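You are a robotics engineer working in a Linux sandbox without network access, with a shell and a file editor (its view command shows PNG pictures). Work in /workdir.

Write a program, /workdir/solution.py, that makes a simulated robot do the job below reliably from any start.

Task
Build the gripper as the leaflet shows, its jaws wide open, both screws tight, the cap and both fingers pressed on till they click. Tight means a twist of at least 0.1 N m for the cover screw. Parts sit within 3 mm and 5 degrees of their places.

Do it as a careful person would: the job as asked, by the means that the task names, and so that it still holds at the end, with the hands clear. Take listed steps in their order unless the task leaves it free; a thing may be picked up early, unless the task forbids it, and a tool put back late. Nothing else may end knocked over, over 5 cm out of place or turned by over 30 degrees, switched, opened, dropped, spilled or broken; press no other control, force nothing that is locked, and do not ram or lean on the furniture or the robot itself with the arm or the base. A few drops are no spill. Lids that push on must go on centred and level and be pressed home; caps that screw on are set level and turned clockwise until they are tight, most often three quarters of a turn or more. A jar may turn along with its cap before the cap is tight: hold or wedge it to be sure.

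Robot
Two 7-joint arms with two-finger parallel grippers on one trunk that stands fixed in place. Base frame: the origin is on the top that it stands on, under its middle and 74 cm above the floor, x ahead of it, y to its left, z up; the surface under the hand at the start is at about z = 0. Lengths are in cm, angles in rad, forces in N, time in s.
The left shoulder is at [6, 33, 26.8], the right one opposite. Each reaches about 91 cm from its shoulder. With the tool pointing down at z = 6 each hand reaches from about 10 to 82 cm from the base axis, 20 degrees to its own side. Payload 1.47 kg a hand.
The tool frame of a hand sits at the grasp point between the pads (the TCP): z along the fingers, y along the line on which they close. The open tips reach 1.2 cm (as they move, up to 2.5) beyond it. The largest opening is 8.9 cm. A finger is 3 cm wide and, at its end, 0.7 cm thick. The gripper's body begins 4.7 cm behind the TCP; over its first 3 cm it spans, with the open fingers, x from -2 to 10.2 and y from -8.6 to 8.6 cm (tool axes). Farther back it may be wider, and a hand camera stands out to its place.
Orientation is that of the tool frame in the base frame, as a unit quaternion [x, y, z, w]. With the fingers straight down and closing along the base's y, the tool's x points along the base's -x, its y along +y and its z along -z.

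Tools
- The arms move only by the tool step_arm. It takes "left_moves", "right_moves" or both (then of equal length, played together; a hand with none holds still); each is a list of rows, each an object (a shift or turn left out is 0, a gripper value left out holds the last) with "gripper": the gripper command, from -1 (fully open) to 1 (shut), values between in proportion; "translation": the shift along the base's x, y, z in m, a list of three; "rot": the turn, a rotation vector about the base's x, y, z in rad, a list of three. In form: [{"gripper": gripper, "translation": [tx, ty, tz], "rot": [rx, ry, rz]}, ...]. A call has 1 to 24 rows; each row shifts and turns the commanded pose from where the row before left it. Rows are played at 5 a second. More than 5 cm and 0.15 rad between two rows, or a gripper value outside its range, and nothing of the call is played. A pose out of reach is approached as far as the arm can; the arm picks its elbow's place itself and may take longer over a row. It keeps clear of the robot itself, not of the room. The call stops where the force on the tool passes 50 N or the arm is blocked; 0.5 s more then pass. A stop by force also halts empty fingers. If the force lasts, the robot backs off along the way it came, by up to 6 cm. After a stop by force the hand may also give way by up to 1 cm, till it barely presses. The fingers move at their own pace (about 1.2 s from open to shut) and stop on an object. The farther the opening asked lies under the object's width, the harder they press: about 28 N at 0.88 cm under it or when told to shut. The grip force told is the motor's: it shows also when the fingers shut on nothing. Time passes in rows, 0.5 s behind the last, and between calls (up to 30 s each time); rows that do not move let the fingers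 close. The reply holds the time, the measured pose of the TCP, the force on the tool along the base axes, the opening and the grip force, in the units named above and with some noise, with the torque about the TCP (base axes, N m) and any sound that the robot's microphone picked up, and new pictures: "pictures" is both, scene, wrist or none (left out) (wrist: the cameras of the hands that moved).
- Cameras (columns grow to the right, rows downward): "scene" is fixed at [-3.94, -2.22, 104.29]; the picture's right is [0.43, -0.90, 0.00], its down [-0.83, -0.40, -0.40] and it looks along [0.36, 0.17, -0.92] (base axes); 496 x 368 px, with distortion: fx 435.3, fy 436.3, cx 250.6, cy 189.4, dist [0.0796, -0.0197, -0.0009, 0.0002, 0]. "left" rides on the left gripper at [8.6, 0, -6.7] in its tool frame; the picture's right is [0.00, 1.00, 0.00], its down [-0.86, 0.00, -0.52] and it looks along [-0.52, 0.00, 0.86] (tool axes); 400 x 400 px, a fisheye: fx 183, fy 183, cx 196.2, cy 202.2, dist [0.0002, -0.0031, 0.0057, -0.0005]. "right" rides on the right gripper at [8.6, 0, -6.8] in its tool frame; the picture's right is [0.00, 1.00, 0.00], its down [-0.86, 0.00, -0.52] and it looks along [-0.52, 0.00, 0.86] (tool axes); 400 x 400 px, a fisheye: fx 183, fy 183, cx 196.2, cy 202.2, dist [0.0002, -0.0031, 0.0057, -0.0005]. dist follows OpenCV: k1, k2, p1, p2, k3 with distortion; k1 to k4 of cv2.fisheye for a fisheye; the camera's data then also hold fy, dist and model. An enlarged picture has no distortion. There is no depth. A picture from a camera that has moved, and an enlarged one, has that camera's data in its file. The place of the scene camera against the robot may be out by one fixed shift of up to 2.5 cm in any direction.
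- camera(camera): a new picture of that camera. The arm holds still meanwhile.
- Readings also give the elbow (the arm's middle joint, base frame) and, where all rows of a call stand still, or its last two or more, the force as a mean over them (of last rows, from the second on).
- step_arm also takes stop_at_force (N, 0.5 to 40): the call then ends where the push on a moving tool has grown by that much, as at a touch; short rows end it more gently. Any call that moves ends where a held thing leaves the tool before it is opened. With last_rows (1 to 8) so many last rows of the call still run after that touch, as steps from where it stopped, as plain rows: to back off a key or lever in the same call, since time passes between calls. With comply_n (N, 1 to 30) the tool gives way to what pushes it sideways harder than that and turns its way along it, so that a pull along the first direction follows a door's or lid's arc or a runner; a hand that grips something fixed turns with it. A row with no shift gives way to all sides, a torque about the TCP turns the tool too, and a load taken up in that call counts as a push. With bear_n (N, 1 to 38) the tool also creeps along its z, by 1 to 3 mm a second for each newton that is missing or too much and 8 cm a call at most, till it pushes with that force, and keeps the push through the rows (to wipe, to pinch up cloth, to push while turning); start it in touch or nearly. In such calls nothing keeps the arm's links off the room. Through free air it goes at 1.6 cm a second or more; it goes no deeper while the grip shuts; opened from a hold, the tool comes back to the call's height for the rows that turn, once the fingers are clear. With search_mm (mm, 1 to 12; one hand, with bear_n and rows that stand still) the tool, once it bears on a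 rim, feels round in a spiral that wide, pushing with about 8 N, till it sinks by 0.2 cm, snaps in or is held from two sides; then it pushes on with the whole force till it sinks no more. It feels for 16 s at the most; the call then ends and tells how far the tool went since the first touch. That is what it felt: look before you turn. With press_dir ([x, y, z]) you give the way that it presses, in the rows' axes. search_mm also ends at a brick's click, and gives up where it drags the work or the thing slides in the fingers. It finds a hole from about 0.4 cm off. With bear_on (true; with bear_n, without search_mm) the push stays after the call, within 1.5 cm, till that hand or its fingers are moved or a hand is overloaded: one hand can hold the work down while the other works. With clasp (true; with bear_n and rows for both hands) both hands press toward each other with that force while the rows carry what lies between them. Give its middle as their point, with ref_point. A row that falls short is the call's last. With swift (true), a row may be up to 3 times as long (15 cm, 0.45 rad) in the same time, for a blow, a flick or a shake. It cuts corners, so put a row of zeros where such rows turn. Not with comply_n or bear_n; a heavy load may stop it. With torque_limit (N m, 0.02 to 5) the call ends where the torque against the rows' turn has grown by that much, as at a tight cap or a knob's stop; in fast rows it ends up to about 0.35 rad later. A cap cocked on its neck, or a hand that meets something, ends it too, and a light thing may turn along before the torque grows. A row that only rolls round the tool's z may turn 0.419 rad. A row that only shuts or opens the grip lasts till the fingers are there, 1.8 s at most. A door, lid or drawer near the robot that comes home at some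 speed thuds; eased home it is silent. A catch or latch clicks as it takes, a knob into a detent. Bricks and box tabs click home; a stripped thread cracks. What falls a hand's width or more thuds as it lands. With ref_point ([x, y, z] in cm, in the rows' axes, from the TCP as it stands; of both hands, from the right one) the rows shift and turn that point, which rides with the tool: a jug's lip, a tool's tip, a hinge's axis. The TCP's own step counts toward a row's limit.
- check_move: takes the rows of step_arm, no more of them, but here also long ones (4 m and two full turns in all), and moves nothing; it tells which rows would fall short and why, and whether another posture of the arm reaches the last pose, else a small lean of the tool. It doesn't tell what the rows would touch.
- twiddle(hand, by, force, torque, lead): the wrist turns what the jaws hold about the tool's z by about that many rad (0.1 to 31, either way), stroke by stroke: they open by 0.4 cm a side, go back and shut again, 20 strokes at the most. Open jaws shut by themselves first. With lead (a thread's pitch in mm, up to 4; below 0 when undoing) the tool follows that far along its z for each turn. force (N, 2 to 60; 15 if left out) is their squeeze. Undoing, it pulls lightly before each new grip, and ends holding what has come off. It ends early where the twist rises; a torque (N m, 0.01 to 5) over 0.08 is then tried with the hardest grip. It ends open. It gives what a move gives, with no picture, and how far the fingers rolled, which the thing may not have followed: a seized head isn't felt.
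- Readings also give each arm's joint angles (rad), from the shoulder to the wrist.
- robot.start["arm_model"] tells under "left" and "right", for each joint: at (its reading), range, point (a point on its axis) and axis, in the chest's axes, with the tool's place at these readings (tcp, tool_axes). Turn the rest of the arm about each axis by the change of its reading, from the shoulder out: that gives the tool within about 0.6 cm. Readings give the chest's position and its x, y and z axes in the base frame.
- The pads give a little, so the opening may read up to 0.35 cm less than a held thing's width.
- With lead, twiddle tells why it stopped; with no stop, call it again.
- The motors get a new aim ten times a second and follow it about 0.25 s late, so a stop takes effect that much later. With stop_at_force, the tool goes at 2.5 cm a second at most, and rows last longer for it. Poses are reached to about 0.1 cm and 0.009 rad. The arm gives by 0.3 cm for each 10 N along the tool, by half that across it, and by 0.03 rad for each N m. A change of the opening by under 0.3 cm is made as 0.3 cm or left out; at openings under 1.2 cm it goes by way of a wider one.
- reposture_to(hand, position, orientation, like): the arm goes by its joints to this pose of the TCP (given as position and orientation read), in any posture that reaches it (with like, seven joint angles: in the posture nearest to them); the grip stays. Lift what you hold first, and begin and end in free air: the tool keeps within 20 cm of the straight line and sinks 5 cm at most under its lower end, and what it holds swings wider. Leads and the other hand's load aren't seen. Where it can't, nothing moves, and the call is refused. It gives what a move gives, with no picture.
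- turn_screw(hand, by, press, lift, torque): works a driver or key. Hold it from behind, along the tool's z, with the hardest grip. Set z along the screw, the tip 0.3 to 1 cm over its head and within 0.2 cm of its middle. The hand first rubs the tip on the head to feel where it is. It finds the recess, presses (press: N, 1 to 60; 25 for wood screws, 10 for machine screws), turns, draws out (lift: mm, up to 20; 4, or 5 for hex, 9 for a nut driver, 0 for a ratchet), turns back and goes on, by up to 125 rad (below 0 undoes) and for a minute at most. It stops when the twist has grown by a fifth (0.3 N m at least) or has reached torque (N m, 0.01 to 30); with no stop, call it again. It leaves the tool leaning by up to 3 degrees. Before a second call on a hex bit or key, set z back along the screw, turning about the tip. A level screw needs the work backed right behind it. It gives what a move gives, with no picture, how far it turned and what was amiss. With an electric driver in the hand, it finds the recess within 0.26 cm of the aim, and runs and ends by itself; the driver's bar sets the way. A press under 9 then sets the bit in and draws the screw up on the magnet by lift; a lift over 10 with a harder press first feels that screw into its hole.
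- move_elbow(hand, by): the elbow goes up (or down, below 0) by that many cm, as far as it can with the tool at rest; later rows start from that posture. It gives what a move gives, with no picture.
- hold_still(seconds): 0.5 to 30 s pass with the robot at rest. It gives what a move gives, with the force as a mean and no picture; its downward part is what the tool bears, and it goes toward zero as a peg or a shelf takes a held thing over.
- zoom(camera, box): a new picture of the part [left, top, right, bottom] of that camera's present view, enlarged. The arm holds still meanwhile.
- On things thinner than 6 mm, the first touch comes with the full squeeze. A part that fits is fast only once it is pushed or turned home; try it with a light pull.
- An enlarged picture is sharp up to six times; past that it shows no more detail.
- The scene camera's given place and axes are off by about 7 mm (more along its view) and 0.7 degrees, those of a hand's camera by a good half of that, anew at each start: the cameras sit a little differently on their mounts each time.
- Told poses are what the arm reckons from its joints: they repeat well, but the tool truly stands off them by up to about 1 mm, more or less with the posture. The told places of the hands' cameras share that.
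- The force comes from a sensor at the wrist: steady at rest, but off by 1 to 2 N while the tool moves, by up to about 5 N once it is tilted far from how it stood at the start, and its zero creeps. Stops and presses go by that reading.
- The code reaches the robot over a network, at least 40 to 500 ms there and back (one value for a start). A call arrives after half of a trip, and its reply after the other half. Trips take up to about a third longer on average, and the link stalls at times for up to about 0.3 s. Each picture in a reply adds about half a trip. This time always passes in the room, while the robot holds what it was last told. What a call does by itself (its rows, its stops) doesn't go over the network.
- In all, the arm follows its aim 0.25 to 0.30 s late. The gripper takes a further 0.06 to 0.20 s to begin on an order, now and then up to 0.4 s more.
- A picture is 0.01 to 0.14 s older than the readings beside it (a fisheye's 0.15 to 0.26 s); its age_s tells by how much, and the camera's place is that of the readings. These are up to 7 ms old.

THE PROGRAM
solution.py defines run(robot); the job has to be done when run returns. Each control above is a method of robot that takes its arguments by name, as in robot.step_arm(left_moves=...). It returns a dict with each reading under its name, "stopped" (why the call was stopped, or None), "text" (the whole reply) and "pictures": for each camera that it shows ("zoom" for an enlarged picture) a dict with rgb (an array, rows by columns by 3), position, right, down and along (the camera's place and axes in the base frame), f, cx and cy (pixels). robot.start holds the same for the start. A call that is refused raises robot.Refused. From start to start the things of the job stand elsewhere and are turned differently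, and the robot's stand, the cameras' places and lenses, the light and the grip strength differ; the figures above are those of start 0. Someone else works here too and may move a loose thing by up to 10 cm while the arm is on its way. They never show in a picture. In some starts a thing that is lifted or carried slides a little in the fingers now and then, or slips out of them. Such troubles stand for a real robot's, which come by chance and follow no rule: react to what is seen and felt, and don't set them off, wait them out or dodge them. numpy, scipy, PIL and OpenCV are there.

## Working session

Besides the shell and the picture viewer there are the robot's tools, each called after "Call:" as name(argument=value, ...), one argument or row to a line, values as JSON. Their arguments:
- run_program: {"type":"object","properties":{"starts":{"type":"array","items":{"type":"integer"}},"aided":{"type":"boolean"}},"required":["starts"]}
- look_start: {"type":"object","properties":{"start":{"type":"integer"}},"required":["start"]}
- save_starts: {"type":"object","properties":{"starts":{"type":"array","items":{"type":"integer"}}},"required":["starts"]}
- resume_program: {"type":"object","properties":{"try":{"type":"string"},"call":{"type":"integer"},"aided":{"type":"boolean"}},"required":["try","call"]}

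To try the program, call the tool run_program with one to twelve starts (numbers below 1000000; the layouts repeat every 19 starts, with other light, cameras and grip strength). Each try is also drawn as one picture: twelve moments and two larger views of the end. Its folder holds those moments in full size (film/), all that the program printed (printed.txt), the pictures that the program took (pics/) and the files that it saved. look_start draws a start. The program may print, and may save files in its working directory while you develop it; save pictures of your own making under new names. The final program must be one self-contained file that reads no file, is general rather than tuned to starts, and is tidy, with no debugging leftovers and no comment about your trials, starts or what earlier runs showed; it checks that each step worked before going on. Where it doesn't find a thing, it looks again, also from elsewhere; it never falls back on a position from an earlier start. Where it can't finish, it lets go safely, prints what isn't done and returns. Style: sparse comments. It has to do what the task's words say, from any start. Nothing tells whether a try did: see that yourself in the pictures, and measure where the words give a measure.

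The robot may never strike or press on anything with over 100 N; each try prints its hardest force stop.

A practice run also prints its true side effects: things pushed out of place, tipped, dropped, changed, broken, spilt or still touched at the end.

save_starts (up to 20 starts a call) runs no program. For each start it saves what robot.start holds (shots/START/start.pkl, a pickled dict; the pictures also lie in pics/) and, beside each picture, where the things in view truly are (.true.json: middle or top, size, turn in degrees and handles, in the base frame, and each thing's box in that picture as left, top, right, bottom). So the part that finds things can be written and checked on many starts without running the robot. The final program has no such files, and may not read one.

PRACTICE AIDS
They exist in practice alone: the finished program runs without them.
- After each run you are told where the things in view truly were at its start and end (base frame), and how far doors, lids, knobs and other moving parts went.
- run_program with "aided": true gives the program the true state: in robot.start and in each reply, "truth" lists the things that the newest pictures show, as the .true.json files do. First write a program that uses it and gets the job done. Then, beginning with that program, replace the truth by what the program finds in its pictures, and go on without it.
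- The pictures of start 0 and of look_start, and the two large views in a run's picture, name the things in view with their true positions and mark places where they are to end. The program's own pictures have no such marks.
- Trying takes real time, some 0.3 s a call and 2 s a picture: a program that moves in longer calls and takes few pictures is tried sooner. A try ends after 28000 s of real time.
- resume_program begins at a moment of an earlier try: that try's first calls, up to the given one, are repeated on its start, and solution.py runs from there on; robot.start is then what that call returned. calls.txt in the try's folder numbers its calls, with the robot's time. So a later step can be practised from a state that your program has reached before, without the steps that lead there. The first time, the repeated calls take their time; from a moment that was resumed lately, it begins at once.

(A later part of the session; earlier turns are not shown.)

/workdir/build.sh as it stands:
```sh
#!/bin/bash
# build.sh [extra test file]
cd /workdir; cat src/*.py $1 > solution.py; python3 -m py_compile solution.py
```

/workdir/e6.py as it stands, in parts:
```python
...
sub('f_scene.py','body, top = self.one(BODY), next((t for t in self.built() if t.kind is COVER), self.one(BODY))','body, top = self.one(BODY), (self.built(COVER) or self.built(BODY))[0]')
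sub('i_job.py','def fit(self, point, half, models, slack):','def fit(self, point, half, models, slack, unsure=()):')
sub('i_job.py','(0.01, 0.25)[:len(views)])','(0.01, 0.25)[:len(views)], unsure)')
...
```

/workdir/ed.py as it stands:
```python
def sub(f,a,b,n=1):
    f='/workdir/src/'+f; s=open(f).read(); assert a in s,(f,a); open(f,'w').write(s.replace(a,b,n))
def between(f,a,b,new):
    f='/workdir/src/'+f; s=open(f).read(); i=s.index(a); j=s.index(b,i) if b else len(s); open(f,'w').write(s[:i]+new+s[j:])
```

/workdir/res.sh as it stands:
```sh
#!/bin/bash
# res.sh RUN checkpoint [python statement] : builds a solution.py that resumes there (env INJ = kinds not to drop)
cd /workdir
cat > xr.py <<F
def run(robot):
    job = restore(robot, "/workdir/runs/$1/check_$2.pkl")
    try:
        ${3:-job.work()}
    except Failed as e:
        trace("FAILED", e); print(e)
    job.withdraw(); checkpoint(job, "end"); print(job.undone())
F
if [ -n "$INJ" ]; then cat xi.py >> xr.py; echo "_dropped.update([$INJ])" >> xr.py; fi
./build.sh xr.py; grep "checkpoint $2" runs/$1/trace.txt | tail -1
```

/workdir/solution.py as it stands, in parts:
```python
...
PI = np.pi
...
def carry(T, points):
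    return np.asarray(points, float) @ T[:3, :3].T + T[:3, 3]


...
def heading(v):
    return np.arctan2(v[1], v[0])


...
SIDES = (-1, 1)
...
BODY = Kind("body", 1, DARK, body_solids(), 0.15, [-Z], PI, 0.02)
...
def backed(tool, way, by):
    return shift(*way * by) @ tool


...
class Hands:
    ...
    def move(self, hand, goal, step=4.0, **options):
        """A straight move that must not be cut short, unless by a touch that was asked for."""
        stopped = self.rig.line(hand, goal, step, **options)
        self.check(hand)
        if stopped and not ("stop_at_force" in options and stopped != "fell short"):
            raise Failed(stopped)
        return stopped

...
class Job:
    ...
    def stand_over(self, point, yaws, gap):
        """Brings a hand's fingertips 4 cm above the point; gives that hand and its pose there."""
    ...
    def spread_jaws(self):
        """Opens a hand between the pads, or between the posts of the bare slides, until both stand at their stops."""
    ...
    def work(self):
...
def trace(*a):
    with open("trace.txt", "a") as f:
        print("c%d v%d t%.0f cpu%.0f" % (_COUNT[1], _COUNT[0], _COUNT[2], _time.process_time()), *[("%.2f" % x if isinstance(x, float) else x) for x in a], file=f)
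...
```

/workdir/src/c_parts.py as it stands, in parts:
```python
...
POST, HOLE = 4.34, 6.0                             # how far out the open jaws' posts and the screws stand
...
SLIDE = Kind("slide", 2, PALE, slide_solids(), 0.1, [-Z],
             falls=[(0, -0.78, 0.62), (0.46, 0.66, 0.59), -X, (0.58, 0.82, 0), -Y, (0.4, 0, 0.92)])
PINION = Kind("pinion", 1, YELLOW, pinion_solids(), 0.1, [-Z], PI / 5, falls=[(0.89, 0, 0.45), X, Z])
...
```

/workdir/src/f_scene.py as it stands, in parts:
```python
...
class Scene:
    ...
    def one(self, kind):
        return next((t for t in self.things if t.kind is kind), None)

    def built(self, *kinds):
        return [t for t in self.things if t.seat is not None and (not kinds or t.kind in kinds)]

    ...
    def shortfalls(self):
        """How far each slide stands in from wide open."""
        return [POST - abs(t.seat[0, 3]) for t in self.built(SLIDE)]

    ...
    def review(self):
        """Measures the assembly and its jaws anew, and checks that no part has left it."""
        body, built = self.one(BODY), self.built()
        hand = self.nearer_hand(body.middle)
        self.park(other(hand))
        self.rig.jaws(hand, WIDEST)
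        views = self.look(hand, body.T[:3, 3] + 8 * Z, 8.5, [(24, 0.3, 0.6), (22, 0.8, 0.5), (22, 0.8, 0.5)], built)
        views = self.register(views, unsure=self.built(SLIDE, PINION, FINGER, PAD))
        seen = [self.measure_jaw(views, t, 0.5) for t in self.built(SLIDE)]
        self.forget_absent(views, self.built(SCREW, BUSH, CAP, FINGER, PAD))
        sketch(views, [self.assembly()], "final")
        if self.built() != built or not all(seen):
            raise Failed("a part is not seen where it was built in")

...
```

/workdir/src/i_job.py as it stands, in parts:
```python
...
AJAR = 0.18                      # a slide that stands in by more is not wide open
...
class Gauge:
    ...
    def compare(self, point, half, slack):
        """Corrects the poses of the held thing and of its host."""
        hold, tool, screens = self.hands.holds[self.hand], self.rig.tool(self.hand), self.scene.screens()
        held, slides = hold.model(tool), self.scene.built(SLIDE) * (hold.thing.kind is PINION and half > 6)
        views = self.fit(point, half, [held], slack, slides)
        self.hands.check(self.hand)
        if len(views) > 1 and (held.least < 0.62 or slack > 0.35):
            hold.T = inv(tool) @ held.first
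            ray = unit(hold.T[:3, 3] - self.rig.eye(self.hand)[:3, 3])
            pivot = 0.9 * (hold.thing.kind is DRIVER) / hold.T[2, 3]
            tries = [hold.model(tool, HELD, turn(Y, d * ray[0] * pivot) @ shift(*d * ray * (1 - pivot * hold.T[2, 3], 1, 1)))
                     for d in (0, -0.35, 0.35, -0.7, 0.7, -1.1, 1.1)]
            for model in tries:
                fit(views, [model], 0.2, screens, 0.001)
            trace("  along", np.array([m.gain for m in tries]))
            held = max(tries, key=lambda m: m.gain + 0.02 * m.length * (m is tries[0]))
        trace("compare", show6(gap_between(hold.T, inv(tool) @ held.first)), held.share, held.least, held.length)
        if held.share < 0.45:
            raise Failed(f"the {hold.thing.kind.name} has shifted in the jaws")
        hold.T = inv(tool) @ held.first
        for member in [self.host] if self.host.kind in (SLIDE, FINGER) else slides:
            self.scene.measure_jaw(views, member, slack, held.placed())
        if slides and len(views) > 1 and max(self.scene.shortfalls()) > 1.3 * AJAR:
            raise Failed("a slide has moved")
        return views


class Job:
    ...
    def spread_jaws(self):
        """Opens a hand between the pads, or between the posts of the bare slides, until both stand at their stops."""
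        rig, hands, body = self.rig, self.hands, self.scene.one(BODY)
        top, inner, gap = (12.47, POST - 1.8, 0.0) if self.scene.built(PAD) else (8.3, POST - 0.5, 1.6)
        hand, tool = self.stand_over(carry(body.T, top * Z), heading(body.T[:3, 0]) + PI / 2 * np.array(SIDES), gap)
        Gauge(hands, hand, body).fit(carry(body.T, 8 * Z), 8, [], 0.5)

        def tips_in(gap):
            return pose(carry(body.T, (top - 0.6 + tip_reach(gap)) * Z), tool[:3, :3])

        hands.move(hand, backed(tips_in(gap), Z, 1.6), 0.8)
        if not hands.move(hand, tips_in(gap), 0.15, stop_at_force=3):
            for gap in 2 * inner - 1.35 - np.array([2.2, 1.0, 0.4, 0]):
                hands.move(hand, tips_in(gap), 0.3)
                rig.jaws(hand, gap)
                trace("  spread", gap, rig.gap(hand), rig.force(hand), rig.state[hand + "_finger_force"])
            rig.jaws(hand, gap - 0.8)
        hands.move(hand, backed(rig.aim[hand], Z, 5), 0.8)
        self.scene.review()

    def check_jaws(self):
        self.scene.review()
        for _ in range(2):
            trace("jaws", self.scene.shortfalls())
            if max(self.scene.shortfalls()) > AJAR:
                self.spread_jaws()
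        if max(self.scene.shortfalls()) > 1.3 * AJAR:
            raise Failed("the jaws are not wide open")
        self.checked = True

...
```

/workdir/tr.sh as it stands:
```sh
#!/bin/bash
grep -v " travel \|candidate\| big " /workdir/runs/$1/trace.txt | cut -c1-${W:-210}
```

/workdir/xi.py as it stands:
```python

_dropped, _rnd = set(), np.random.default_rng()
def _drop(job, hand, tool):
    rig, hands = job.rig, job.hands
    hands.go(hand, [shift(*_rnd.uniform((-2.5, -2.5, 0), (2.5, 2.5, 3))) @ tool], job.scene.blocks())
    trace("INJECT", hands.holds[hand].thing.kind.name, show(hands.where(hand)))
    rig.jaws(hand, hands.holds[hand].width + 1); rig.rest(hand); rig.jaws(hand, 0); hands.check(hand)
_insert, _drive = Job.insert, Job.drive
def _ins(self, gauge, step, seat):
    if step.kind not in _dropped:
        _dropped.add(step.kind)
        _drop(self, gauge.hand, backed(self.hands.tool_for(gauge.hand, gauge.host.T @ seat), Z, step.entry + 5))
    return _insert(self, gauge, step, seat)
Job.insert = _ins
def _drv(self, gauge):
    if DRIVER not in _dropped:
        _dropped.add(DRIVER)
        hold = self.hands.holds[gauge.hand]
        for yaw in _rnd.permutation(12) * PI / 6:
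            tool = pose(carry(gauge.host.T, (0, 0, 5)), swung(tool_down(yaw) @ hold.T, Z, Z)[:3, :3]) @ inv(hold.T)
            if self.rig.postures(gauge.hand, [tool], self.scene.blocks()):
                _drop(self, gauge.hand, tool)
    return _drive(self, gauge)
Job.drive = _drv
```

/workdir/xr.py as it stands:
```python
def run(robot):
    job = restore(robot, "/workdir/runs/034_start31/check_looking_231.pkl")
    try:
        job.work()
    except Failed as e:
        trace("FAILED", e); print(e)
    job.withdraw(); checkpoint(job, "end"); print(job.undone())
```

```bash
cd /workdir && python3 - <<'EOF'
from ed import *
sub('i_job.py','self.scene.built(SLIDE) * (hold.thing.kind is PINION and half > 6)','self.scene.built(SLIDE) if hold.thing.kind is PINION and half > 6 else []')
EOF
grep -n "\] \* (\|\] \* [a-z]\|) \* tight" src/*.py | cut -c1-200; W=170 ./tr.sh 037_start31 | head -40; ./res.sh 034_start31 looking_231
```

```text
src/b_shape.py:16:    return dict(prism(np.c_[np.cos(a), np.sin(a)] * radii.min() + at, z0, z1, cut, edges), r=radii, at=np.array(at, float))
src/b_shape.py:88:            self.sketches[key] = points[picked], tangents[picked], shown[-1] * self.spacing / 70
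src/b_shape.py:105:            t = near[hit, None] + (far - near)[hit, None] * np.linspace(0.02, 1, samples) ** 1.5
src/b_shape.py:106:            hit[hit] = self.inside(points[hit, None] + way[hit, None] * t[..., None]).any(1)
src/d_vision.py:131:        return pixels, unit(self.project(points + 0.01 * tangents) - pixels)[:, ::-1] * (1, -1)
src/d_vision.py:140:        spots = pixels[:, None] + offsets[:, None] * normals[:, None]
src/d_vision.py:141:        side = normals[:, None, ::-1] * (1.5 * blur, -1.5 * blur)
src/d_vision.py:144:        power = np.sqrt(np.maximum(field[..., 0] * (nx * nx - ny * ny) + field[..., 1] * 2 * nx * ny, 0))
src/d_vision.py:182:        self.hold = 3.0 / np.array(leeway)[:, None] * axes.T
src/d_vision.py:236:                slope = np.c_[normals, -(normals * p[:, :2]).sum(1) / p[:, 2]] * (view.f / p[:, 2] * weight)[:, None]
src/e_motion.py:97:        self.foot, self.roll_sense = self.points[0] * (1, 1, 0), np.sign(self.axes[6] @ self.tcp[:3, 2])
src/e_motion.py:99:        bend = wrist + self.axes[4] * ((elbow - wrist) @ self.axes[4])
src/e_motion.py:108:        steps[..., :3, :3] = Rotation.from_rotvec((angles[..., None] * self.axes).reshape(-1, 3)).as_matrix().reshape(-1, 7, 3, 3)
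src/e_motion.py:229:        self.aim[hand] = nudged(start, marks[-1] * (100, 100, 100, 1, 1, 1))
src/e_motion.py:257:        self.call("step_arm", **{hand + "_moves": [{}] * rows})
src/e_motion.py:320:            return arm.solve(np.array([shift(*way) @ T for way in ways]), [q] * len(ways), 12)[0]
src/e_motion.py:383:        centre = np.array([fisheye["cx"], fisheye["cy"]]) + fisheye["f"] * unit(p[:2]) * angle_between(p, Z)
src/e_motion.py:384:        size = np.clip(fisheye["f"] * np.arctan(half / norm(p)), 33, 110)
src/f_scene.py:76:        return [t for t in self.built(SLIDE, FINGER, PAD) if t.seat[0, 3] * member.seat[0, 3] > 0]
src/f_scene.py:209:                self.things.append(Thing(kind, shift(z=-model.T[2, 3] * (kind in (BOARD, TRAY))) @ model.T))
src/f_scene.py:330:                  for U in [np.eye(4)] + [shift(z=0.8) @ turn(X, PI)] * (kind is COVER)]
src/g_grasp.py:32:    return unit(Z - tool[:3, 1] * tool[2, 1])
src/g_grasp.py:54:        pinches = PINCHES[kind] + LAST_RESORTS.get(kind, []) * tight
src/g_grasp.py:58:                     for off in (-1.1, -0.6, 0, 0.6, 1.1) for depth in (0.3, 0.5, 0.7, 1.1) + (0.1,) * tight]
src/g_grasp.py:115:            alike = (grasps.poses[:, :3, :3] * plan.grasp[:3, :3]).sum((1, 2))
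src/g_grasp.py:211:            ease += (tools[:, :3, 2] * unit(unit(places - arm.points[0]) - 0.7 * Z)).sum(1) - arm.stretch(tools)
src/i_job.py:53:            tries = [hold.model(tool, HELD, turn(Y, d * ray[0] * pivot) @ shift(*d * ray * (1 - pivot * hold.T[2, 3], 1, 1)))
c231 v77 t380 cpu0 checkpoint looking_231
c244 v82 t399 cpu2   body [ 0.06  0.08  0.04  0.12 -0.25 -0.06] 0.81 0.79 drift [-0.03  0.02  0.02]
c244 v82 t399 cpu3   jaw [ 0.79 -0.    0.03  0.08 -0.13 -0.36] 0.80 176.01 [0.49 0.49 0.8  0.8  0.41 0.44 0.43]
c244 v82 t399 cpu3   jaw [-0.3   0.    0.04  0.05 -0.06  0.94] 0.80 160.91 [0.8]
c244 v82 t399 cpu3 checkpoint opening_244
c247 v83 t405 cpu3   body [-0.07 -0.02  0.06 -0.02 -0.08  0.14] 0.77 0.77 drift [ 0.  0. -0.]
c251 v83 t412 cpu3   spread 4.13 4.06 [-0.4 -0.2  0.1] 0.00
c253 v83 t414 cpu3   spread 5.33 5.28 [-0.4 -0.2  0.2] 0.20
c255 v83 t417 cpu3   spread 5.93 5.89 [-0.1 -0.3  0.3] 0.10
c257 v83 t419 cpu3   spread 6.33 6.27 [-0.1 -0.5  0.3] 0.00
c267 v86 t433 cpu4   body [ 0.09  0.01  0.02  0.   -0.52 -0.08] 0.81 0.76 drift [0.05 0.   0.01]
c267 v86 t433 cpu4   jaw [-0.65  0.01 -0.01  0.18  0.02  2.17] 0.78 168.91 [0.78]
c267 v86 t433 cpu4   jaw [ 0.39 -0.   -0.01  0.09 -0.04 -1.2 ] 0.78 174.31 [0.78]
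c267 v86 t433 cpu4 checkpoint pinion_267
c275 v89 t445 cpu7 identify pinion 0.67/46.6 0.67/46.1 0.20/-17.8 0.20/-17.9 0.15/-23.1 0.67/46.2
c275 v89 t445 cpu7 inspect left pinion 3 [ 28.13  30.82   0.94 -25.22   0.45] True [ 28.13  30.81   0.95 -25.18   0.06] low 0.94 0.67 0.66
c275 v89 t445 cpu10 pick left pinion cost 1.38 grasp [  0.06  -0.     4.19 180.   165.  ] tool [ 28.09  30.76   5.13  46.84 165.04]
c279 v90 t457 cpu10 last look [-0.01 -0.02  0.01  0.03 -0.   -0.27] 0.67 50.51
c281 v90 t462 cpu10 down [-0.05  0.02 -0.03 -0.17 -0.13  0.29] [-0.5  0.5  0.4]
c283 v90 t464 cpu10 closed left pinion gap 1.22 width 1.20 [-0.4  0.6  0.6]
c286 v90 t469 cpu10   reply reposture_to {'stopped': 'stopped (left hand): the held thing left the tool; the commanded pose is now the measured one'}
c286 v90 t469 cpu10 RETRY a thing left the jaws
c288 v90 t474 cpu10 checkpoint pinion_288
c300 v95 t489 cpu13 identify pinion 0.67/47.3 0.67/46.9 0.20/-17.5 0.23/-13.3 0.16/-19.3 0.37/5.3
c300 v95 t489 cpu13 inspect left pinion 3 [45.88 19.17  0.04 27.59  0.73] True [45.88 19.16  0.04 27.64  0.14] low 0.04 0.67 0.78
c300 v95 t489 cpu15 pick left pinion cost 1.22 grasp [ -0.    0.    3.9  -0.  180. ] tool [ 45.88  19.15   3.94 171.64 179.86]
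c304 v96 t500 cpu15 last look [ 0.01  0.04  0.02 -0.02  0.04  0.02] 0.64 51.01
c306 v96 t505 cpu15 down [ 0.01 -0.04  0.   -0.01 -0.07 -0.04] [-0.2 -0.1  0.2]
c308 v96 t508 cpu15 closed left pinion gap 1.22 width 1.20 [-0.4 -0.3  0.5]
c313 v97 t514 cpu16 held 1 [-0.03  0.02 -0.1   1.04  0.36 -2.37] 0.57 26.11 36
c314 v98 t514 cpu16   body [-0.04 -0.01  0.    0.15  0.01 -0.04] 0.82 0.82 drift [-0. -0.  0.]
c314 v98 t514 cpu16 compare [-0.16  0.01  0.21 -0.24  0.67 -0.66] 0.60 0.60 26.01
c314 v98 t514 cpu17   jaw [ 0.03  0.01  0.01 -0.12 -0.15 -0.14] 0.74 65.51 [0.74]
c314 v98 t514 cpu17   jaw [-0.    0.03  0.01 -0.05 -0.    0.23] 0.82 52.91 [0.82]
c318 v100 t520 cpu17   body [-0.    0.01  0.    0.07 -0.14 -0.09] 0.75 0.74 drift [ 0.22 -0.06  0.14]
c318 v100 t520 cpu17   along [19.02 19.07 19.14  5.39  0.88  1.33 -3.62]
c318 v100 t520 cpu17 compare [-0.    0.    0.01  0.19 -0.42 -0.02] 0.68 0.63 54.31
c318 v100 t520 cpu17   jaw [-0.03 -0.02 -0.03  0.08 -0.05 -0.11] 0.73 108.91 [0.73]
c318 v100 t520 cpu17   jaw [-0.   -0.02 -0.03  0.07 -0.13 -0.1 ] 0.76 105.61 [0.76]
c231 v77 t380 cpu50 checkpoint looking_231
```

Call:
resume_program(
  try="034_start31",
  call=231,
)

```text
start 31: the program ran to its end; ended at 2202 s after 972 calls; force stops 0; side effects: none; picture: runs/038_start31/film.png
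truly, at the start (base frame, cm): gripper body middle [35.5, 13.6, 4.4], turned -83.0 degrees; toothed slide middle [26.4, 40.9, 2.6], turned -89.0 degrees; red finger pad middle [39.1, 50.8, 1.6], turned -109.0 degrees; toothed slide middle [34.3, 29.1, 2.6], turned -167.0 degrees; red finger pad middle [20.8, 14.7, 1.6], turned -59.0 degrees; brass pinion middle [18.3, -30.0, 1.3], turned 99.0 degrees; blue slotted cover middle [35.3, -13.5, 1.3], turned -90.0 degrees; flanged bush middle [21.2, -20.2, 0.8], turned -76.0 degrees; gripper finger middle [33.9, 45.1, 1.9], turned 76.0 degrees; gripper finger middle [40.9, 27.9, 1.9], turned 93.0 degrees; yellow shaft cap middle [11.8, -6.1, 0.7], turned 26.0 degrees; cover screw middle [20.9, 7.0, 0.4], turned 91.0 degrees; cover screw middle [40.0, -33.7, 0.4], turned 67.0 degrees; jaw board middle [33.5, 35.6, 0.5], turned -89.0 degrees; cross screwdriver middle [44.3, -16.5, 2.4], turned -90.0 degrees; gripper leaflet middle [63.0, 6.1, 13.3], turned -89.0 degrees
truly, at the end (base frame, cm): gripper body middle [35.3, 13.6, 4.4], turned -87.0 degrees; toothed slide middle [35.2, 15.3, 6.7], turned -87.0 degrees; red finger pad middle [35.1, 16.7, 10.9], turned -88.0 degrees; red finger pad middle [35.4, 10.6, 10.9], turned 94.0 degrees; brass pinion middle [35.3, 13.6, 6.3], turned 99.0 degrees; blue slotted cover middle [35.3, 13.7, 6.5], turned 93.0 degrees; flanged bush middle [35.3, 13.6, 6.9], turned 135.0 degrees; gripper finger middle [35.5, 9.4, 9.3], turned 94.0 degrees; gripper finger middle [35.1, 17.8, 9.3], turned -87.0 degrees; yellow shaft cap middle [35.3, 13.6, 8.5], turned -131.0 degrees; cover screw middle [35.0, 19.6, 6.5], turned 41.0 degrees; cover screw middle [35.6, 7.6, 6.5], turned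 -96.0 degrees
While putting a bush in: the bush had to be laid down first.
While putting a bush in: the bush had to be laid down first.
While putting a bush in: no clear way.
While putting a bush in: a thing left the jaws.
[]
```

```bash
cd /workdir && W=170 ./tr.sh 038_start31 | tail -8; grep -B3 "RETRY no clear" runs/038_start31/trace.txt | cut -c1-220; grep "twist 0\.[0-3]" runs/038_start31/trace.txt; grep checking runs/038_start31/trace.txt;  ./res.sh 034_start25 checking_1602
```

```text
c1183 v312 t2178 cpu160 verify pad [ 0.11 -0.02 -0.   -0.32  2.77 -0.64] 0.88 0.86 body [35.25 13.73 -0.   92.8   0.04]
c1185 v312 t2184 cpu161 checkpoint checking_1185
c1193 v315 t2194 cpu161   body [ 0.01  0.06  0.05  0.16 -0.13 -0.02] 0.81 0.79 drift [-0.04  0.    0.01]
c1193 v315 t2194 cpu162   jaw [ 0.02  0.   -0.01 -0.12  0.3  -0.79] 0.76 149.51 [0.76]
c1193 v315 t2194 cpu163   jaw [ 0.01 -0.   -0.02  0.1  -0.32 -0.32] 0.68 120.41 [0.68 0.68 0.68 0.26 0.21 0.24 0.2 ]
c1193 v315 t2194 cpu163 jaws [np.float64(0.11021684864187709), np.float64(0.1054425598363391)]
c1193 v315 t2194 cpu163 jaws [np.float64(0.11021684864187709), np.float64(0.1054425598363391)]
c1195 v315 t2202 cpu164 checkpoint end_1195
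c838 v223 t1584 cpu93 refused left [ 1.29 -0.59  0.09  2.75 -0.59  0.95 -1.44] glided [-1.68 -0.55  1.05 -0.39 -1.76 -1.99  1.8 ]
c843 v223 t1591 cpu93 refused left [ 1.1  -0.31  0.21  2.85 -0.83  0.62 -1.14] glided [-1.51 -0.81  1.2  -0.36 -1.33 -1.42  1.5 ]
c850 v223 t1600 cpu93 refused left [-0.04 -0.82  1.15  2.81 -1.01 -0.11 -0.93] glided [-0.17 -0.12  0.06 -0.2  -0.8  -0.15  0.84]
c850 v223 t1600 cpu93 RETRY no clear way
c576 v169 t1034 cpu46   twist 0.32 dz 0.00 [-1.4  0.9  0.4] [-0.1  -0.14  0.01] q7 -0.46 2.94
c577 v169 t1041 cpu46   twist 0.20 dz -0.04 [-1.7  0.7  0.4] [-0.1  -0.21  0.04] q7 -0.25 2.94
c681 v198 t1298 cpu57   twist 0.23 dz -0.01 [-1.4  1.   0.7] [-0.13 -0.18  0.01] q7 0.72 2.94
c1185 v312 t2184 cpu161 checkpoint checking_1185
c1602 v520 t2586 cpu339 checkpoint checking_1602
```

Call:
resume_program(
  try="034_start25",
  call=1602,
)

```text
start 25: the program ran to its end; ended at 3203 s after 448 calls; force stops 0; side effects: none; picture: runs/039_start25/film.png
truly, at the start (base frame, cm): gripper body middle [33.0, -0.3, 4.4], turned -99.0 degrees; toothed slide middle [28.0, 33.6, 2.6], turned -93.0 degrees; red finger pad middle [45.1, 29.2, 2.5], turned -134.0 degrees; toothed slide middle [44.4, -5.3, 1.7], turned 36.0 degrees; red finger pad middle [61.2, 32.8, 1.6], turned 131.0 degrees; brass pinion middle [45.9, 10.2, 1.3], turned 153.0 degrees; blue slotted cover middle [35.3, -23.5, 1.3], turned -90.0 degrees; flanged bush middle [34.9, -45.4, 0.8], turned -40.0 degrees; gripper finger middle [34.7, 41.1, 1.4], turned 87.0 degrees; gripper finger middle [18.6, 18.7, 1.0], turned 180.0 degrees; yellow shaft cap middle [53.2, -27.0, 0.7], turned 43.0 degrees; cover screw middle [21.0, -36.0, 0.4], turned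 31.0 degrees; cover screw middle [22.6, -18.2, 0.8], turned -178.0 degrees; cross screwdriver middle [44.3, -26.5, 2.4], turned -90.0 degrees; cover board middle [36.8, -26.5, 0.9], turned -90.0 degrees; gripper leaflet middle [63.2, 2.6, 13.3], turned -90.0 degrees
truly, at the end (base frame, cm): gripper body middle [32.9, -0.3, 4.4], turned -100.0 degrees; toothed slide middle [32.6, -2.0, 6.7], turned 80.0 degrees; red finger pad middle [33.5, 2.6, 10.9], turned -100.0 degrees; toothed slide middle [33.3, 1.3, 6.7], turned -100.0 degrees; red finger pad middle [32.3, -3.4, 11.0], turned 81.0 degrees; brass pinion middle [32.9, -0.3, 6.3], turned 125.0 degrees; blue slotted cover middle [32.9, -0.3, 6.5], turned -100.0 degrees; flanged bush middle [33.0, -0.3, 6.9], turned -158.0 degrees; gripper finger middle [32.2, -4.5, 9.3], turned 80.0 degrees; gripper finger middle [33.7, 3.8, 9.3], turned -100.0 degrees; yellow shaft cap middle [32.9, -0.3, 8.5], turned 173.0 degrees; cover screw middle [31.9, -6.2, 6.5], turned -134.0 degrees; cover screw middle [34.0, 5.6, 6.5], turned 68.0 degrees
While checking the jaws: a part is not seen where it was built in.
[]
```

```bash
cd /workdir && W=170 ./tr.sh 039_start25 | head -70
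```

```text
c1602 v520 t2586 cpu1 checkpoint checking_1602
c1613 v523 t2578 cpu2   body [ 0.06 -0.02 -0.08 -0.08 -0.1  -0.08] 0.81 0.78 drift [0.05 0.   0.02]
c1613 v523 t2578 cpu2   jaw [-0.13  0.   -0.02 -0.   -0.4   0.41] 0.79 139.61 [0.79]
c1613 v523 t2578 cpu3   jaw [ 1.73  0.04  0.02 -0.09 -0.23  0.04] 0.22 106.91 [0.14 0.15 0.16 0.16 0.16 0.16 0.22]
c1613 v523 t2578 cpu4 forgotten finger [32.19 -4.51  9.19] 0.27
c1613 v523 t2578 cpu4 forgotten pad [32.34 -3.33 10.87] 0.16
c1613 v523 t2578 cpu4 RETRY a part is not seen where it was built in
c1613 v523 t2578 cpu4 checkpoint finger_1613
c1623 v526 t2595 cpu7 identify finger 0.14/-23.6 0.17/-20.0 0.19/-15.6 0.20/-14.0 0.20/-16.0 0.13/-23.2 0.24/-9.6
c1623 v526 t2595 cpu7 inspect left finger 3 [ 42.4   40.56   1.64 116.33  98.45] False [ 42.4   40.56   1.64 116.33  98.45] low 0.04 0.25 0.56
c1631 v529 t2608 cpu10 identify finger 0.01/-29.3 0.01/-20.4 0.01/-18.3 0.01/-20.2 0.01/-19.1 0.01/-26.1 0.02/-13.9
c1631 v529 t2608 cpu10 inspect left finger 3 [ 62.07  39.37   4.34  -3.75 144.16] False [ 62.07  39.37   4.34  -3.75 144.16] low -0.10 0.02 0.26
c1638 v532 t2619 cpu13 identify finger 0.09/-30.5 0.11/-24.2 0.14/-15.5 0.15/-18.4 0.12/-21.9 0.06/-28.3 0.26/-7.1
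c1638 v532 t2619 cpu13 inspect left finger 3 [ 29.99  17.11   0.95 -92.37  91.56] False [ 29.99  17.11   0.95 -92.37  91.56] low -0.23 0.25 0.98
c1646 v535 t2632 cpu16 identify finger 0.01/-1000.8 0.02/-1001.5 0.01/-1000.0 0.02/-1000.2 0.01/-1000.5 0.04/-1001.9 0.11/-1002.3
c1646 v535 t2632 cpu16 inspect left finger 3 [17.13 45.59  1.05 39.68 91.48] True [ 17.13  45.6    1.   107.06  90.  ] low -0.00 0.02 0.00
c1692 v562 t2679 cpu23 identify finger 0.79/45.6 0.56/25.8 0.79/45.7 0.53/20.0 0.56/25.2 0.30/-3.6
c1692 v562 t2679 cpu23 inspect left finger 3 [ 42.39  41.7    0.96 146.41  89.89] True [42.39 41.7   0.97 76.04 90.  ] low -0.03 0.79 0.81
c1692 v562 t2679 cpu23 pick left finger cost 4.16 grasp [ -2.06   0.     2.97 180.   150.  ] tool [ 39.54  42.52   3.03 -16.03 120.  ]
c1696 v563 t2686 cpu24 last look [ 0.05  0.01 -0.01 -0.03 -0.11  0.21] 0.92 22.41
c1698 v563 t2691 cpu24 down [ 0.01  0.03 -0.04 -0.04  0.16 -0.16] [-0.6  0.  -0.8]
c1700 v563 t2693 cpu24 closed left finger gap 2.00 width 2.00 [-0.2  0.3 -0.3]
c1706 v564 t2702 cpu25 held 1 [0.04 0.04 0.04 0.13 0.5  0.33] 0.86 19.81 1
c1707 v565 t2702 cpu25   body [ 0.03 -0.11  0.01 -0.21 -0.18 -0.18] 0.68 0.68 drift [-0.  0. -0.]
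c1707 v565 t2702 cpu25 compare [-0.08 -0.02  0.    0.41 -2.09  0.03] 0.85 0.85 12.51
c1707 v565 t2702 cpu25   jaw [ 0.04  0.04  0.   -0.07  0.01 -0.11] 0.82 10.31 [0.82]
c1712 v567 t2709 cpu26   body [-0.07  0.12  0.01  0.01 -0.08  0.33] 0.76 0.76 drift [0.03 0.07 0.11]
c1712 v567 t2709 cpu26   along [23.95 23.95 23.91  0.14  0.88 -3.06 -7.75]
c1712 v567 t2709 cpu26 compare [ 0.    0.   -0.   -0.05  0.03  0.02] 0.78 0.75 53.81
c1712 v567 t2709 cpu27   jaw [ 0.03  0.   -0.02 -0.01 -0.01  0.19] 0.70 21.11 [0.7  0.7  0.7  0.34 0.4  0.25 0.3 ]
c1715 v569 t2713 cpu27   body [ 0.03 -0.04  0.01 -0.04 -0.14 -0.13] 0.75 0.71 drift [0.07 0.03 0.14]
c1715 v569 t2713 cpu27 compare [-0.01  0.01  0.02 -0.29 -0.07 -0.1 ] 0.79 0.75 38.01
c1715 v569 t2713 cpu27   jaw [-0.    0.01 -0.   -0.02 -0.03  0.49] 0.76 13.21 [0.76]
c1717 v569 t2718 cpu27   descent left 0.11 [-0.01  0.01 -0.11 -0.19  0.21  0.12] [-0.2  1.6  2.4]
c1722 v571 t2723 cpu28   body [ 0.01  0.07 -0.03 -0.03 -0.25 -0.01] 0.80 0.73 drift [0.04 0.1  0.09]
c1722 v571 t2723 cpu28 verify finger [ 0.02 -0.06  0.14  0.3  -0.03 -0.02] 0.71 0.67 body [32.92 -0.28 -0.03 80.    0.25]
c1724 v571 t2728 cpu28 checkpoint finger_1724
c1731 v572 t2740 cpu29   body [ 0.05 -0.09 -0.1   0.2   0.02 -0.1 ] 0.76 0.76 drift [-0.  0.  0.]
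c1733 v572 t2746 cpu29   reply step_arm {'stopped': "stopped in row 17 (right hand): touch", 'heard': 'snap'}
c1733 v572 t2746 cpu29   press 28 [ 0.07  0.13 -0.02] [-0.4 -1.   0.3] snap
c1734 v572 t2748 cpu29 checkpoint pad_1734
c1744 v575 t2763 cpu32 identify pad 0.01/-1000.0 0.01/-1000.0 0.01/-1000.0 0.01/-1000.0 0.02/-1000.0 0.02/-1000.0 0.01/-1000.0
c1744 v575 t2763 cpu32 inspect left pad 3 [38.74 44.67  0.34  1.78  1.77] True [38.81 44.64  0.34  1.74  0.  ] low 0.34 0.01 0.00
c1752 v578 t2776 cpu36 identify pad 0.19/-1000.0 0.15/-1000.0 0.22/-1000.0 0.24/-1000.0 0.18/-1000.0 0.17/-1000.0 0.24/-1000.0
c1752 v578 t2776 cpu36 inspect left pad 3 [22.21 41.37  1.09 -2.23 12.56] False [22.21 41.37  1.09 -2.23 12.56] low 0.80 0.19 0.00
c1761 v581 t2791 cpu39 identify pad 0.07/-1000.0 0.17/-1000.0 0.31/-1000.0 0.34/-1000.0 0.21/-1000.0 0.22/-1000.0 0.31/-1000.0
c1761 v581 t2791 cpu39 inspect left pad 3 [ 47.69  39.2    1.3  -14.33   5.51] False [ 47.69  39.2    1.3  -14.33   5.51] low 1.17 0.07 0.00
c1771 v584 t2809 cpu43 identify pad 0.18/-1000.0 0.19/-1000.0 0.28/-1000.0 0.31/-1000.0 0.26/-1000.0 0.27/-1000.0 0.25/-1000.0
c1771 v584 t2809 cpu43 inspect right pad 3 [ 49.39 -14.84   0.72  -1.07   2.11] True [ 49.35 -14.77   0.7    0.41   0.09] low 0.70 0.18 0.00
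c1818 v611 t2854 cpu48 identify pad 0.06/-1000.0 0.10/-1000.0 0.12/-1000.0 0.14/-1000.0 0.11/-1000.0 0.12/-1000.0 0.14/-1000.0
c1818 v611 t2854 cpu48 inspect left pad 3 [-4.65 10.32 -0.12  0.29  4.49] True [-4.51 10.26 -0.26  0.2   0.06] low -0.26 0.06 0.00
c1834 v614 t2882 cpu52 identify pad 0.21/-1000.0 0.19/-1000.0 0.27/-1000.0 0.37/-1000.0 0.25/-1000.0 0.27/-1000.0 0.27/-1000.0
c1834 v614 t2882 cpu52 inspect right pad 3 [ 23.98 -15.     0.43   0.38   7.03] False [ 23.98 -15.     0.43   0.38   7.03] low 0.34 0.20 0.00
c1844 v617 t2901 cpu56 identify pad 0.13/-1000.0 0.18/-1000.0 0.28/-1000.0 0.31/-1000.0 0.26/-1000.0 0.18/-1000.0 0.30/-1000.0
c1844 v617 t2901 cpu56 inspect left pad 3 [46.57 15.47  1.36 -2.2   2.83] True [46.63 15.45  1.34 -2.26  0.07] low 1.34 0.13 0.00
c1853 v620 t2919 cpu60 identify pad 0.18/-1000.0 0.24/-1000.0 0.23/-1000.0 0.32/-1000.0 0.39/-1000.0 0.24/-1000.0 0.33/-1000.0
c1853 v620 t2919 cpu60 inspect right pad 3 [ 42.09 -16.62   1.48   3.49   2.77] True [ 42.13 -16.74   1.45   3.84   0.03] low 1.45 0.17 0.00
c1897 v647 t2958 cpu64 identify pad 0.13/-1000.0 0.24/-1000.0 0.12/-1000.0 0.11/-1000.0 0.15/-1000.0 0.18/-1000.0 0.21/-1000.0
c1897 v647 t2958 cpu64 inspect left pad 3 [-2.72 33.59  0.18  3.41  3.26] True [-2.78 33.48  0.13  3.94  0.02] low 0.13 0.14 0.00
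c1903 v650 t2965 cpu67 identify pad 0.08/-1000.0 0.14/-1000.0 0.11/-1000.0 0.20/-1000.0 0.18/-1000.0 0.06/-1000.0 0.15/-1000.0
c1903 v650 t2965 cpu67 inspect left pad 3 [-3.86 31.42  0.13 -2.69  0.7 ] True [-3.88 31.45  0.14 -2.24  0.  ] low 0.14 0.10 0.00
c1914 v653 t2986 cpu70 identify pad 0.13/-1000.0 0.15/-1000.0 0.26/-1000.0 0.27/-1000.0 0.25/-1000.0 0.27/-1000.0 0.34/-1000.0
c1914 v653 t2986 cpu70 inspect right pad 3 [ 42.13 -16.42   1.51   7.89   3.8 ] True [ 42.04 -16.5    1.6    9.16   0.02] low 1.60 0.14 0.00
c1921 v656 t2998 cpu74 identify pad 0.11/-1000.0 0.26/-1000.0 0.33/-1000.0 0.26/-1000.0 0.23/-1000.0 0.27/-1000.0 0.28/-1000.0
c1921 v656 t2998 cpu74 inspect right pad 3 [ 45.99 -37.45   1.37   7.06  12.76] False [ 45.99 -37.45   1.37   7.06  12.76] low 1.08 0.11 0.00
c1965 v683 t3040 cpu79 identify pad 0.08/-1000.0 0.14/-1000.0 0.18/-1000.0 0.19/-1000.0 0.17/-1000.0 0.15/-1000.0 0.22/-1000.0
c1965 v683 t3040 cpu79 inspect right pad 3 [ 49.62 -38.91   1.04  -2.21   8.59] False [ 49.62 -38.91   1.04  -2.21   8.59] low 0.89 0.09 0.00
c1975 v686 t3058 cpu83 identify pad 0.08/-1000.0 0.13/-1000.0 0.25/-1000.0 0.37/-1000.0 0.15/-1000.0 0.21/-1000.0 0.24/-1000.0
c1975 v686 t3058 cpu83 inspect left pad 3 [21.72 16.45 -1.1  -2.16  5.62] False [21.72 16.45 -1.1  -2.16  5.62] low -1.17 0.08 0.00
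c1986 v689 t3081 cpu87 identify pad 0.13/-1000.0 0.17/-1000.0 0.13/-1000.0 0.25/-1000.0 0.17/-1000.0 0.24/-1000.0 0.19/-1000.0
```

```bash
cd /workdir && W=170 ./tr.sh 039_start25 | sed -n '71,200p' | grep -v "  body\|along\|compare" | cut -c1-170
```

```text
c1986 v689 t3081 cpu87 inspect right pad 3 [ 49.86 -14.94   0.    -0.06   7.88] False [ 49.86 -14.94   0.    -0.06   7.88] low -0.12 0.14 0.00
c1993 v692 t3094 cpu91 identify pad 0.08/-1000.0 0.12/-1000.0 0.17/-1000.0 0.36/-1000.0 0.24/-1000.0 0.15/-1000.0 0.29/-1000.0
c1993 v692 t3094 cpu91 inspect right pad 3 [ 23.85 -38.52   0.08  -0.17   8.07] False [ 23.85 -38.52   0.08  -0.17   8.07] low -0.05 0.08 0.00
c2003 v696 t3111 cpu114 on the assembly pad [ 32.41  -2.71   9.86  80.74 179.61] 0.68 68.61 0.71
c2011 v699 t3144 cpu116 identify pad 0.78/26.8 0.79/26.8 0.28/-2.5 0.37/1.6 0.32/-0.2 0.45/8.3
c2011 v699 t3144 cpu116 inspect right pad 3 [32.44 -2.72  6.74 80.28  0.08] False [32.44 -2.72  6.74 80.28  0.08] low 6.74 0.79 0.80
c2011 v699 t3144 cpu119 pick right pad cost 2.80 grasp [  0.87  -0.     4.73 180.   165.  ] tool [ 32.58  -1.86  11.47 -99.7  164.98]
c2015 v700 t3154 cpu119 last look [-0.    0.03  0.   -0.01 -0.01  0.22] 0.90 7.01
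c2017 v700 t3158 cpu119 down [ 0.01  0.   -0.03  0.23 -0.05 -0.09] [-0.1 -1.2 -0.7]
c2019 v700 t3161 cpu119 closed right pad gap 2.20 width 2.20 [-0.1 -1.1 -0.3]
c2023 v701 t3164 cpu119 held 1 [-0.08 -0.09 -0.06  0.33 -0.69 -0.28] 0.79 20.61 1
c2024 v702 t3164 cpu119   jaw [-0.05  0.01  0.01  0.04  0.02 -0.14] 0.81 30.41 [0.81]
c2029 v704 t3170 cpu120   jaw [-0.02  0.01  0.03  0.1  -0.04  0.41] 0.76 71.41 [0.76]
c2032 v706 t3173 cpu121   jaw [-0.01  0.   -0.    0.    0.12  0.06] 0.77 58.61 [0.77]
c2034 v706 t3181 cpu121   descent left 0.04 [ 0.01 -0.   -0.04  0.1  -0.15  0.15] [-0.1 -1.1 -0.7]
c2039 v708 t3184 cpu121 verify pad [-0.02  0.05 -0.01  0.43  1.22 -0.13] 0.90 0.90 body [32.96 -0.3   0.01 79.98  0.3 ]
c2040 v708 t3188 cpu121 checkpoint checking_2040
c2048 v711 t3197 cpu122   jaw [ 0.02 -0.01 -0.   -0.02 -0.15  0.06] 0.79 140.81 [0.79]
c2048 v711 t3197 cpu122   jaw [ 0.    0.01 -0.01  0.12  0.27 -0.03] 0.81 109.41 [0.81]
c2048 v711 t3197 cpu122 jaws [np.float64(0.06591616412556522), np.float64(0.1310176081649006)]
c2048 v711 t3197 cpu122 jaws [np.float64(0.06591616412556522), np.float64(0.1310176081649006)]
c2050 v711 t3203 cpu123 checkpoint end_2050
```

```bash
cd /workdir && python3 - <<'EOF'
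from ed import *
sub('f_scene.py','''        if self.built() != built or not all(seen):
''','''        self.lost += [t.middle for t in built if t not in self.things]
        if self.built() != built or not all(seen):
''')
EOF
grep "checkpoint checking" runs/034_start29/trace.txt
cat > xs.py <<'EOF'
def shove(job):
    body = job.scene.one(BODY).T
    hand, tool = job.stand_over(carry(body, (7.4, 0, 12.5)), heading(body[:3, 0]) + PI / 2 * np.array(SIDES), 0)
    tool = backed(tool, Z, -8.3)
    job.hands.move(hand, tool, 0.4)
    job.hands.move(hand, backed(tool, body[:3, 0], -1.7), 0.08, stop_at_force=6)
    job.hands.move(hand, tool, 0.3)
    job.hands.move(hand, backed(tool, Z, 9), 1.0)
    job.work()
    job.spread_jaws()
    trace(job.scene.shortfalls())
EOF
N=$(grep "checkpoint checking" runs/034_start29/trace.txt | head -1 | awk '{print $NF}'); ./res.sh 034_start29 $N "shove(job)"; cat xs.py >> solution.py
```

```text
c915 v261 t1655 cpu127 checkpoint checking_915
c915 v261 t1655 cpu127 checkpoint checking_915
```

Call:
resume_program(
  try="034_start29",
  call=915,
)

```text
start 29: the program ran to its end; ended at 1777 s after 66 calls; force stops 0; side effects: none; picture: runs/040_start29/film.png
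truly, at the start (base frame, cm): gripper body middle [30.4, -2.3, 4.4], turned -93.0 degrees; toothed slide middle [27.5, 32.5, 2.6], turned -89.0 degrees; red finger pad middle [13.8, 18.8, 1.6], turned 46.0 degrees; toothed slide middle [24.3, 45.9, 1.7], turned -67.0 degrees; red finger pad middle [39.6, 36.5, 2.5], turned -107.0 degrees; brass pinion middle [35.7, 8.4, 1.3], turned 86.0 degrees; blue slotted cover middle [35.6, -22.9, 1.3], turned -90.0 degrees; flanged bush middle [14.0, -41.6, 0.8], turned 16.0 degrees; gripper finger middle [25.7, 25.0, 1.9], turned -51.0 degrees; gripper finger middle [19.1, 18.9, 1.1], turned -169.0 degrees; yellow shaft cap middle [40.0, 0.6, 0.7], turned -131.0 degrees; cover screw middle [24.6, -46.4, 0.4], turned -147.0 degrees; cover screw middle [5.1, -17.1, 0.4], turned 158.0 degrees; cross screwdriver middle [44.6, -25.9, 2.4], turned -90.0 degrees; gripper leaflet middle [61.9, 3.5, 13.3], turned -90.0 degrees; jaw board middle [34.6, 27.1, 0.5], turned -89.0 degrees
truly, at the end (base frame, cm): gripper body middle [30.4, -2.3, 4.4], turned -93.0 degrees; toothed slide middle [30.4, -4.0, 6.7], turned 87.0 degrees; red finger pad middle [30.3, -5.4, 11.0], turned 87.0 degrees; toothed slide middle [30.5, -0.5, 6.7], turned -93.0 degrees; red finger pad middle [30.6, 0.9, 10.9], turned -93.0 degrees; brass pinion middle [30.5, -2.3, 6.3], turned -53.0 degrees; blue slotted cover middle [30.5, -2.3, 6.5], turned -93.0 degrees; flanged bush middle [30.5, -2.3, 6.9], turned -166.0 degrees; gripper finger middle [30.3, -6.5, 9.3], turned 87.0 degrees; gripper finger middle [30.6, 2.0, 9.3], turned -93.0 degrees; yellow shaft cap middle [30.4, -2.3, 8.5], turned 65.0 degrees; cover screw middle [30.1, -8.3, 6.5],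 turned -101.0 degrees; cover screw middle [30.7, 3.7, 6.5], turned 65.0 degrees
[]
```

```bash
cd /workdir && W=170 ./tr.sh 040_start29 | cut -c1-170
```

```text
c921 v261 t1678 cpu1 checkpoint checking_921
c932 v264 t1698 cpu2   body [-0.16  0.15  0.05  0.04 -0.22  0.03] 0.78 0.74 drift [ 0.04  0.01 -0.04]
c932 v264 t1698 cpu3   jaw [ 0.8  -0.01 -0.02  0.14  0.46 -0.48] 0.74 110.01 [0.37 0.37 0.37 0.74 0.74 0.35 0.26]
c932 v264 t1698 cpu5   jaw [-0.89 -0.05  0.    0.15 -0.55 -0.83] 0.71 153.91 [0.35 0.35 0.35 0.71 0.71 0.35 0.35]
c932 v264 t1698 cpu5 jaws [np.float64(0.8038622029252318), np.float64(0.9293187469512709)]
c935 v265 t1706 cpu6   body [ 0.06 -0.05  0.06  0.11 -0.19  0.03] 0.78 0.78 drift [-0.  0. -0.]
c939 v265 t1714 cpu6   spread 1.53 1.48 [-1.4  1.1 -0.2] 0.00
c941 v265 t1716 cpu6   spread 2.73 2.68 [-1.6  1.2 -0.2] 0.00
c943 v265 t1719 cpu6   spread 3.33 3.28 [-1.6  0.8 -0.4] 0.00
c945 v265 t1721 cpu6   spread 3.73 3.69 [-1.6  0.6 -0.4] 0.00
c955 v268 t1735 cpu7   body [-0.02  0.03  0.05  0.04 -0.12  0.08] 0.72 0.67 drift [ 0.03  0.03 -0.04]
c955 v268 t1735 cpu8   jaw [-0.66  0.02  0.   -0.09 -0.03  0.38] 0.77 133.41 [0.29 0.77 0.77 0.28 0.29 0.2  0.18]
c955 v268 t1735 cpu10   jaw [ 0.87  0.05 -0.02 -0.09 -0.22  0.49] 0.75 139.41 [0.23 0.75 0.75 0.25 0.19 0.18 0.17]
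c955 v268 t1735 cpu10 jaws [np.float64(0.14819305351761614), np.float64(0.06288353541843872)]
c958 v269 t1743 cpu10   body [-0.02  0.05  0.07  0.06 -0.14  0.04] 0.78 0.78 drift [ 0. -0. -0.]
c962 v269 t1750 cpu10   spread 1.53 1.48 [-1.3  1.2 -0.4] 0.00
c964 v269 t1752 cpu10   spread 2.73 2.68 [-1.3  1.1 -0.4] 0.10
c966 v269 t1754 cpu10   spread 3.33 3.28 [-1.   0.8 -0.1] 0.00
c968 v269 t1757 cpu10   spread 3.73 3.69 [-1.1  0.6 -0.4] 0.00
c979 v272 t1771 cpu11   body [-0.03 -0.05  0.06 -0.01 -0.15 -0.21] 0.77 0.69 drift [ 0.01  0.04 -0.05]
c979 v272 t1771 cpu11   jaw [ 0.01 -0.03 -0.    0.08 -0.12  0.36] 0.75 141.21 [0.75]
c979 v272 t1771 cpu12   jaw [ 0.12 -0.02 -0.01 -0.07 -0.25  0.71] 0.73 137.41 [0.73]
c979 v272 t1771 cpu12 [np.float64(0.15408032455126008), np.float64(-0.05233266583858587)]
c981 v272 t1777 cpu12 checkpoint end_981
```

```bash
cd /workdir && python3 - <<'EOF'
from ed import *
sub('i_job.py','(12.47, POST - 1.8, 0.0)','(12.47, POST - 1.72, 0.0)')
sub('i_job.py','''        for _ in range(2):
            trace("jaws", self.scene.shortfalls())
            if max(self.scene.shortfalls()) > AJAR:
                self.spread_jaws()
''','''        for allowed in (AJAR / 2, AJAR):
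            trace("jaws", np.array(self.scene.shortfalls()))
            if max(self.scene.shortfalls()) > allowed:
                self.spread_jaws()
''')
EOF
./res.sh 034_start21 cap_692
```

```text
c692 v195 t1486 cpu100 checkpoint cap_692
```

Call:
resume_program(
  try="034_start21",
  call=692,
)

```text
start 21: the program ran to its end; ended at 2145 s after 343 calls; force stops 0; side effects: none; picture: runs/041_start21/film.png
truly, at the start (base frame, cm): gripper body middle [23.7, 8.4, 4.4], turned -92.0 degrees; toothed slide middle [20.0, 37.4, 2.6], turned -91.0 degrees; red finger pad middle [10.9, 10.1, 1.6], turned -5.0 degrees; toothed slide middle [19.0, 48.8, 1.7], turned -130.0 degrees; red finger pad middle [33.5, 13.7, 1.6], turned 63.0 degrees; brass pinion middle [29.0, -5.1, 1.3], turned -102.0 degrees; blue slotted cover middle [25.3, -18.5, 1.3], turned -90.0 degrees; flanged bush middle [34.2, 0.4, 0.8], turned 77.0 degrees; gripper finger middle [30.1, 25.7, 1.9], turned -126.0 degrees; gripper finger middle [39.7, 9.8, 1.0], turned -102.0 degrees; yellow shaft cap middle [12.2, -39.7, 0.7], turned -121.0 degrees; cover screw middle [22.2, -33.9, 0.8], turned -113.0 degrees; cover screw middle [22.3, -42.6, 0.4], turned -170.0 degrees; gripper leaflet middle [52.3, 5.0, 13.3], turned -90.0 degrees; cross screwdriver middle [34.3, -21.5, 2.4], turned -90.0 degrees; jaw board middle [27.0, 31.9, 0.5], turned -91.0 degrees
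truly, at the end (base frame, cm): gripper body middle [23.7, 8.5, 4.4], turned -92.0 degrees; toothed slide middle [23.8, 10.3, 6.7], turned -92.0 degrees; red finger pad middle [23.7, 5.3, 10.9], turned 88.0 degrees; toothed slide middle [23.7, 6.6, 6.7], turned 88.0 degrees; red finger pad middle [23.9, 11.8, 11.0], turned -93.0 degrees; brass pinion middle [23.8, 8.5, 6.3], turned -91.0 degrees; blue slotted cover middle [23.7, 8.5, 6.5], turned 89.0 degrees; flanged bush middle [23.8, 8.5, 6.9], turned 36.0 degrees; gripper finger middle [23.9, 12.9, 9.3], turned -92.0 degrees; gripper finger middle [23.7, 4.1, 9.3], turned 88.0 degrees; yellow shaft cap middle [23.7, 8.5, 8.5], turned 140.0 degrees; cover screw middle [23.9, 14.5, 6.5], turned -170.0 degrees; cover screw middle [23.6, 2.5, 6.5], turned -108.0 degrees
While putting a cap in: no way to take the cap as it lay.
While putting a finger in: the finger had to be laid down first.
While putting a finger in: no grip on the finger.
[]
```

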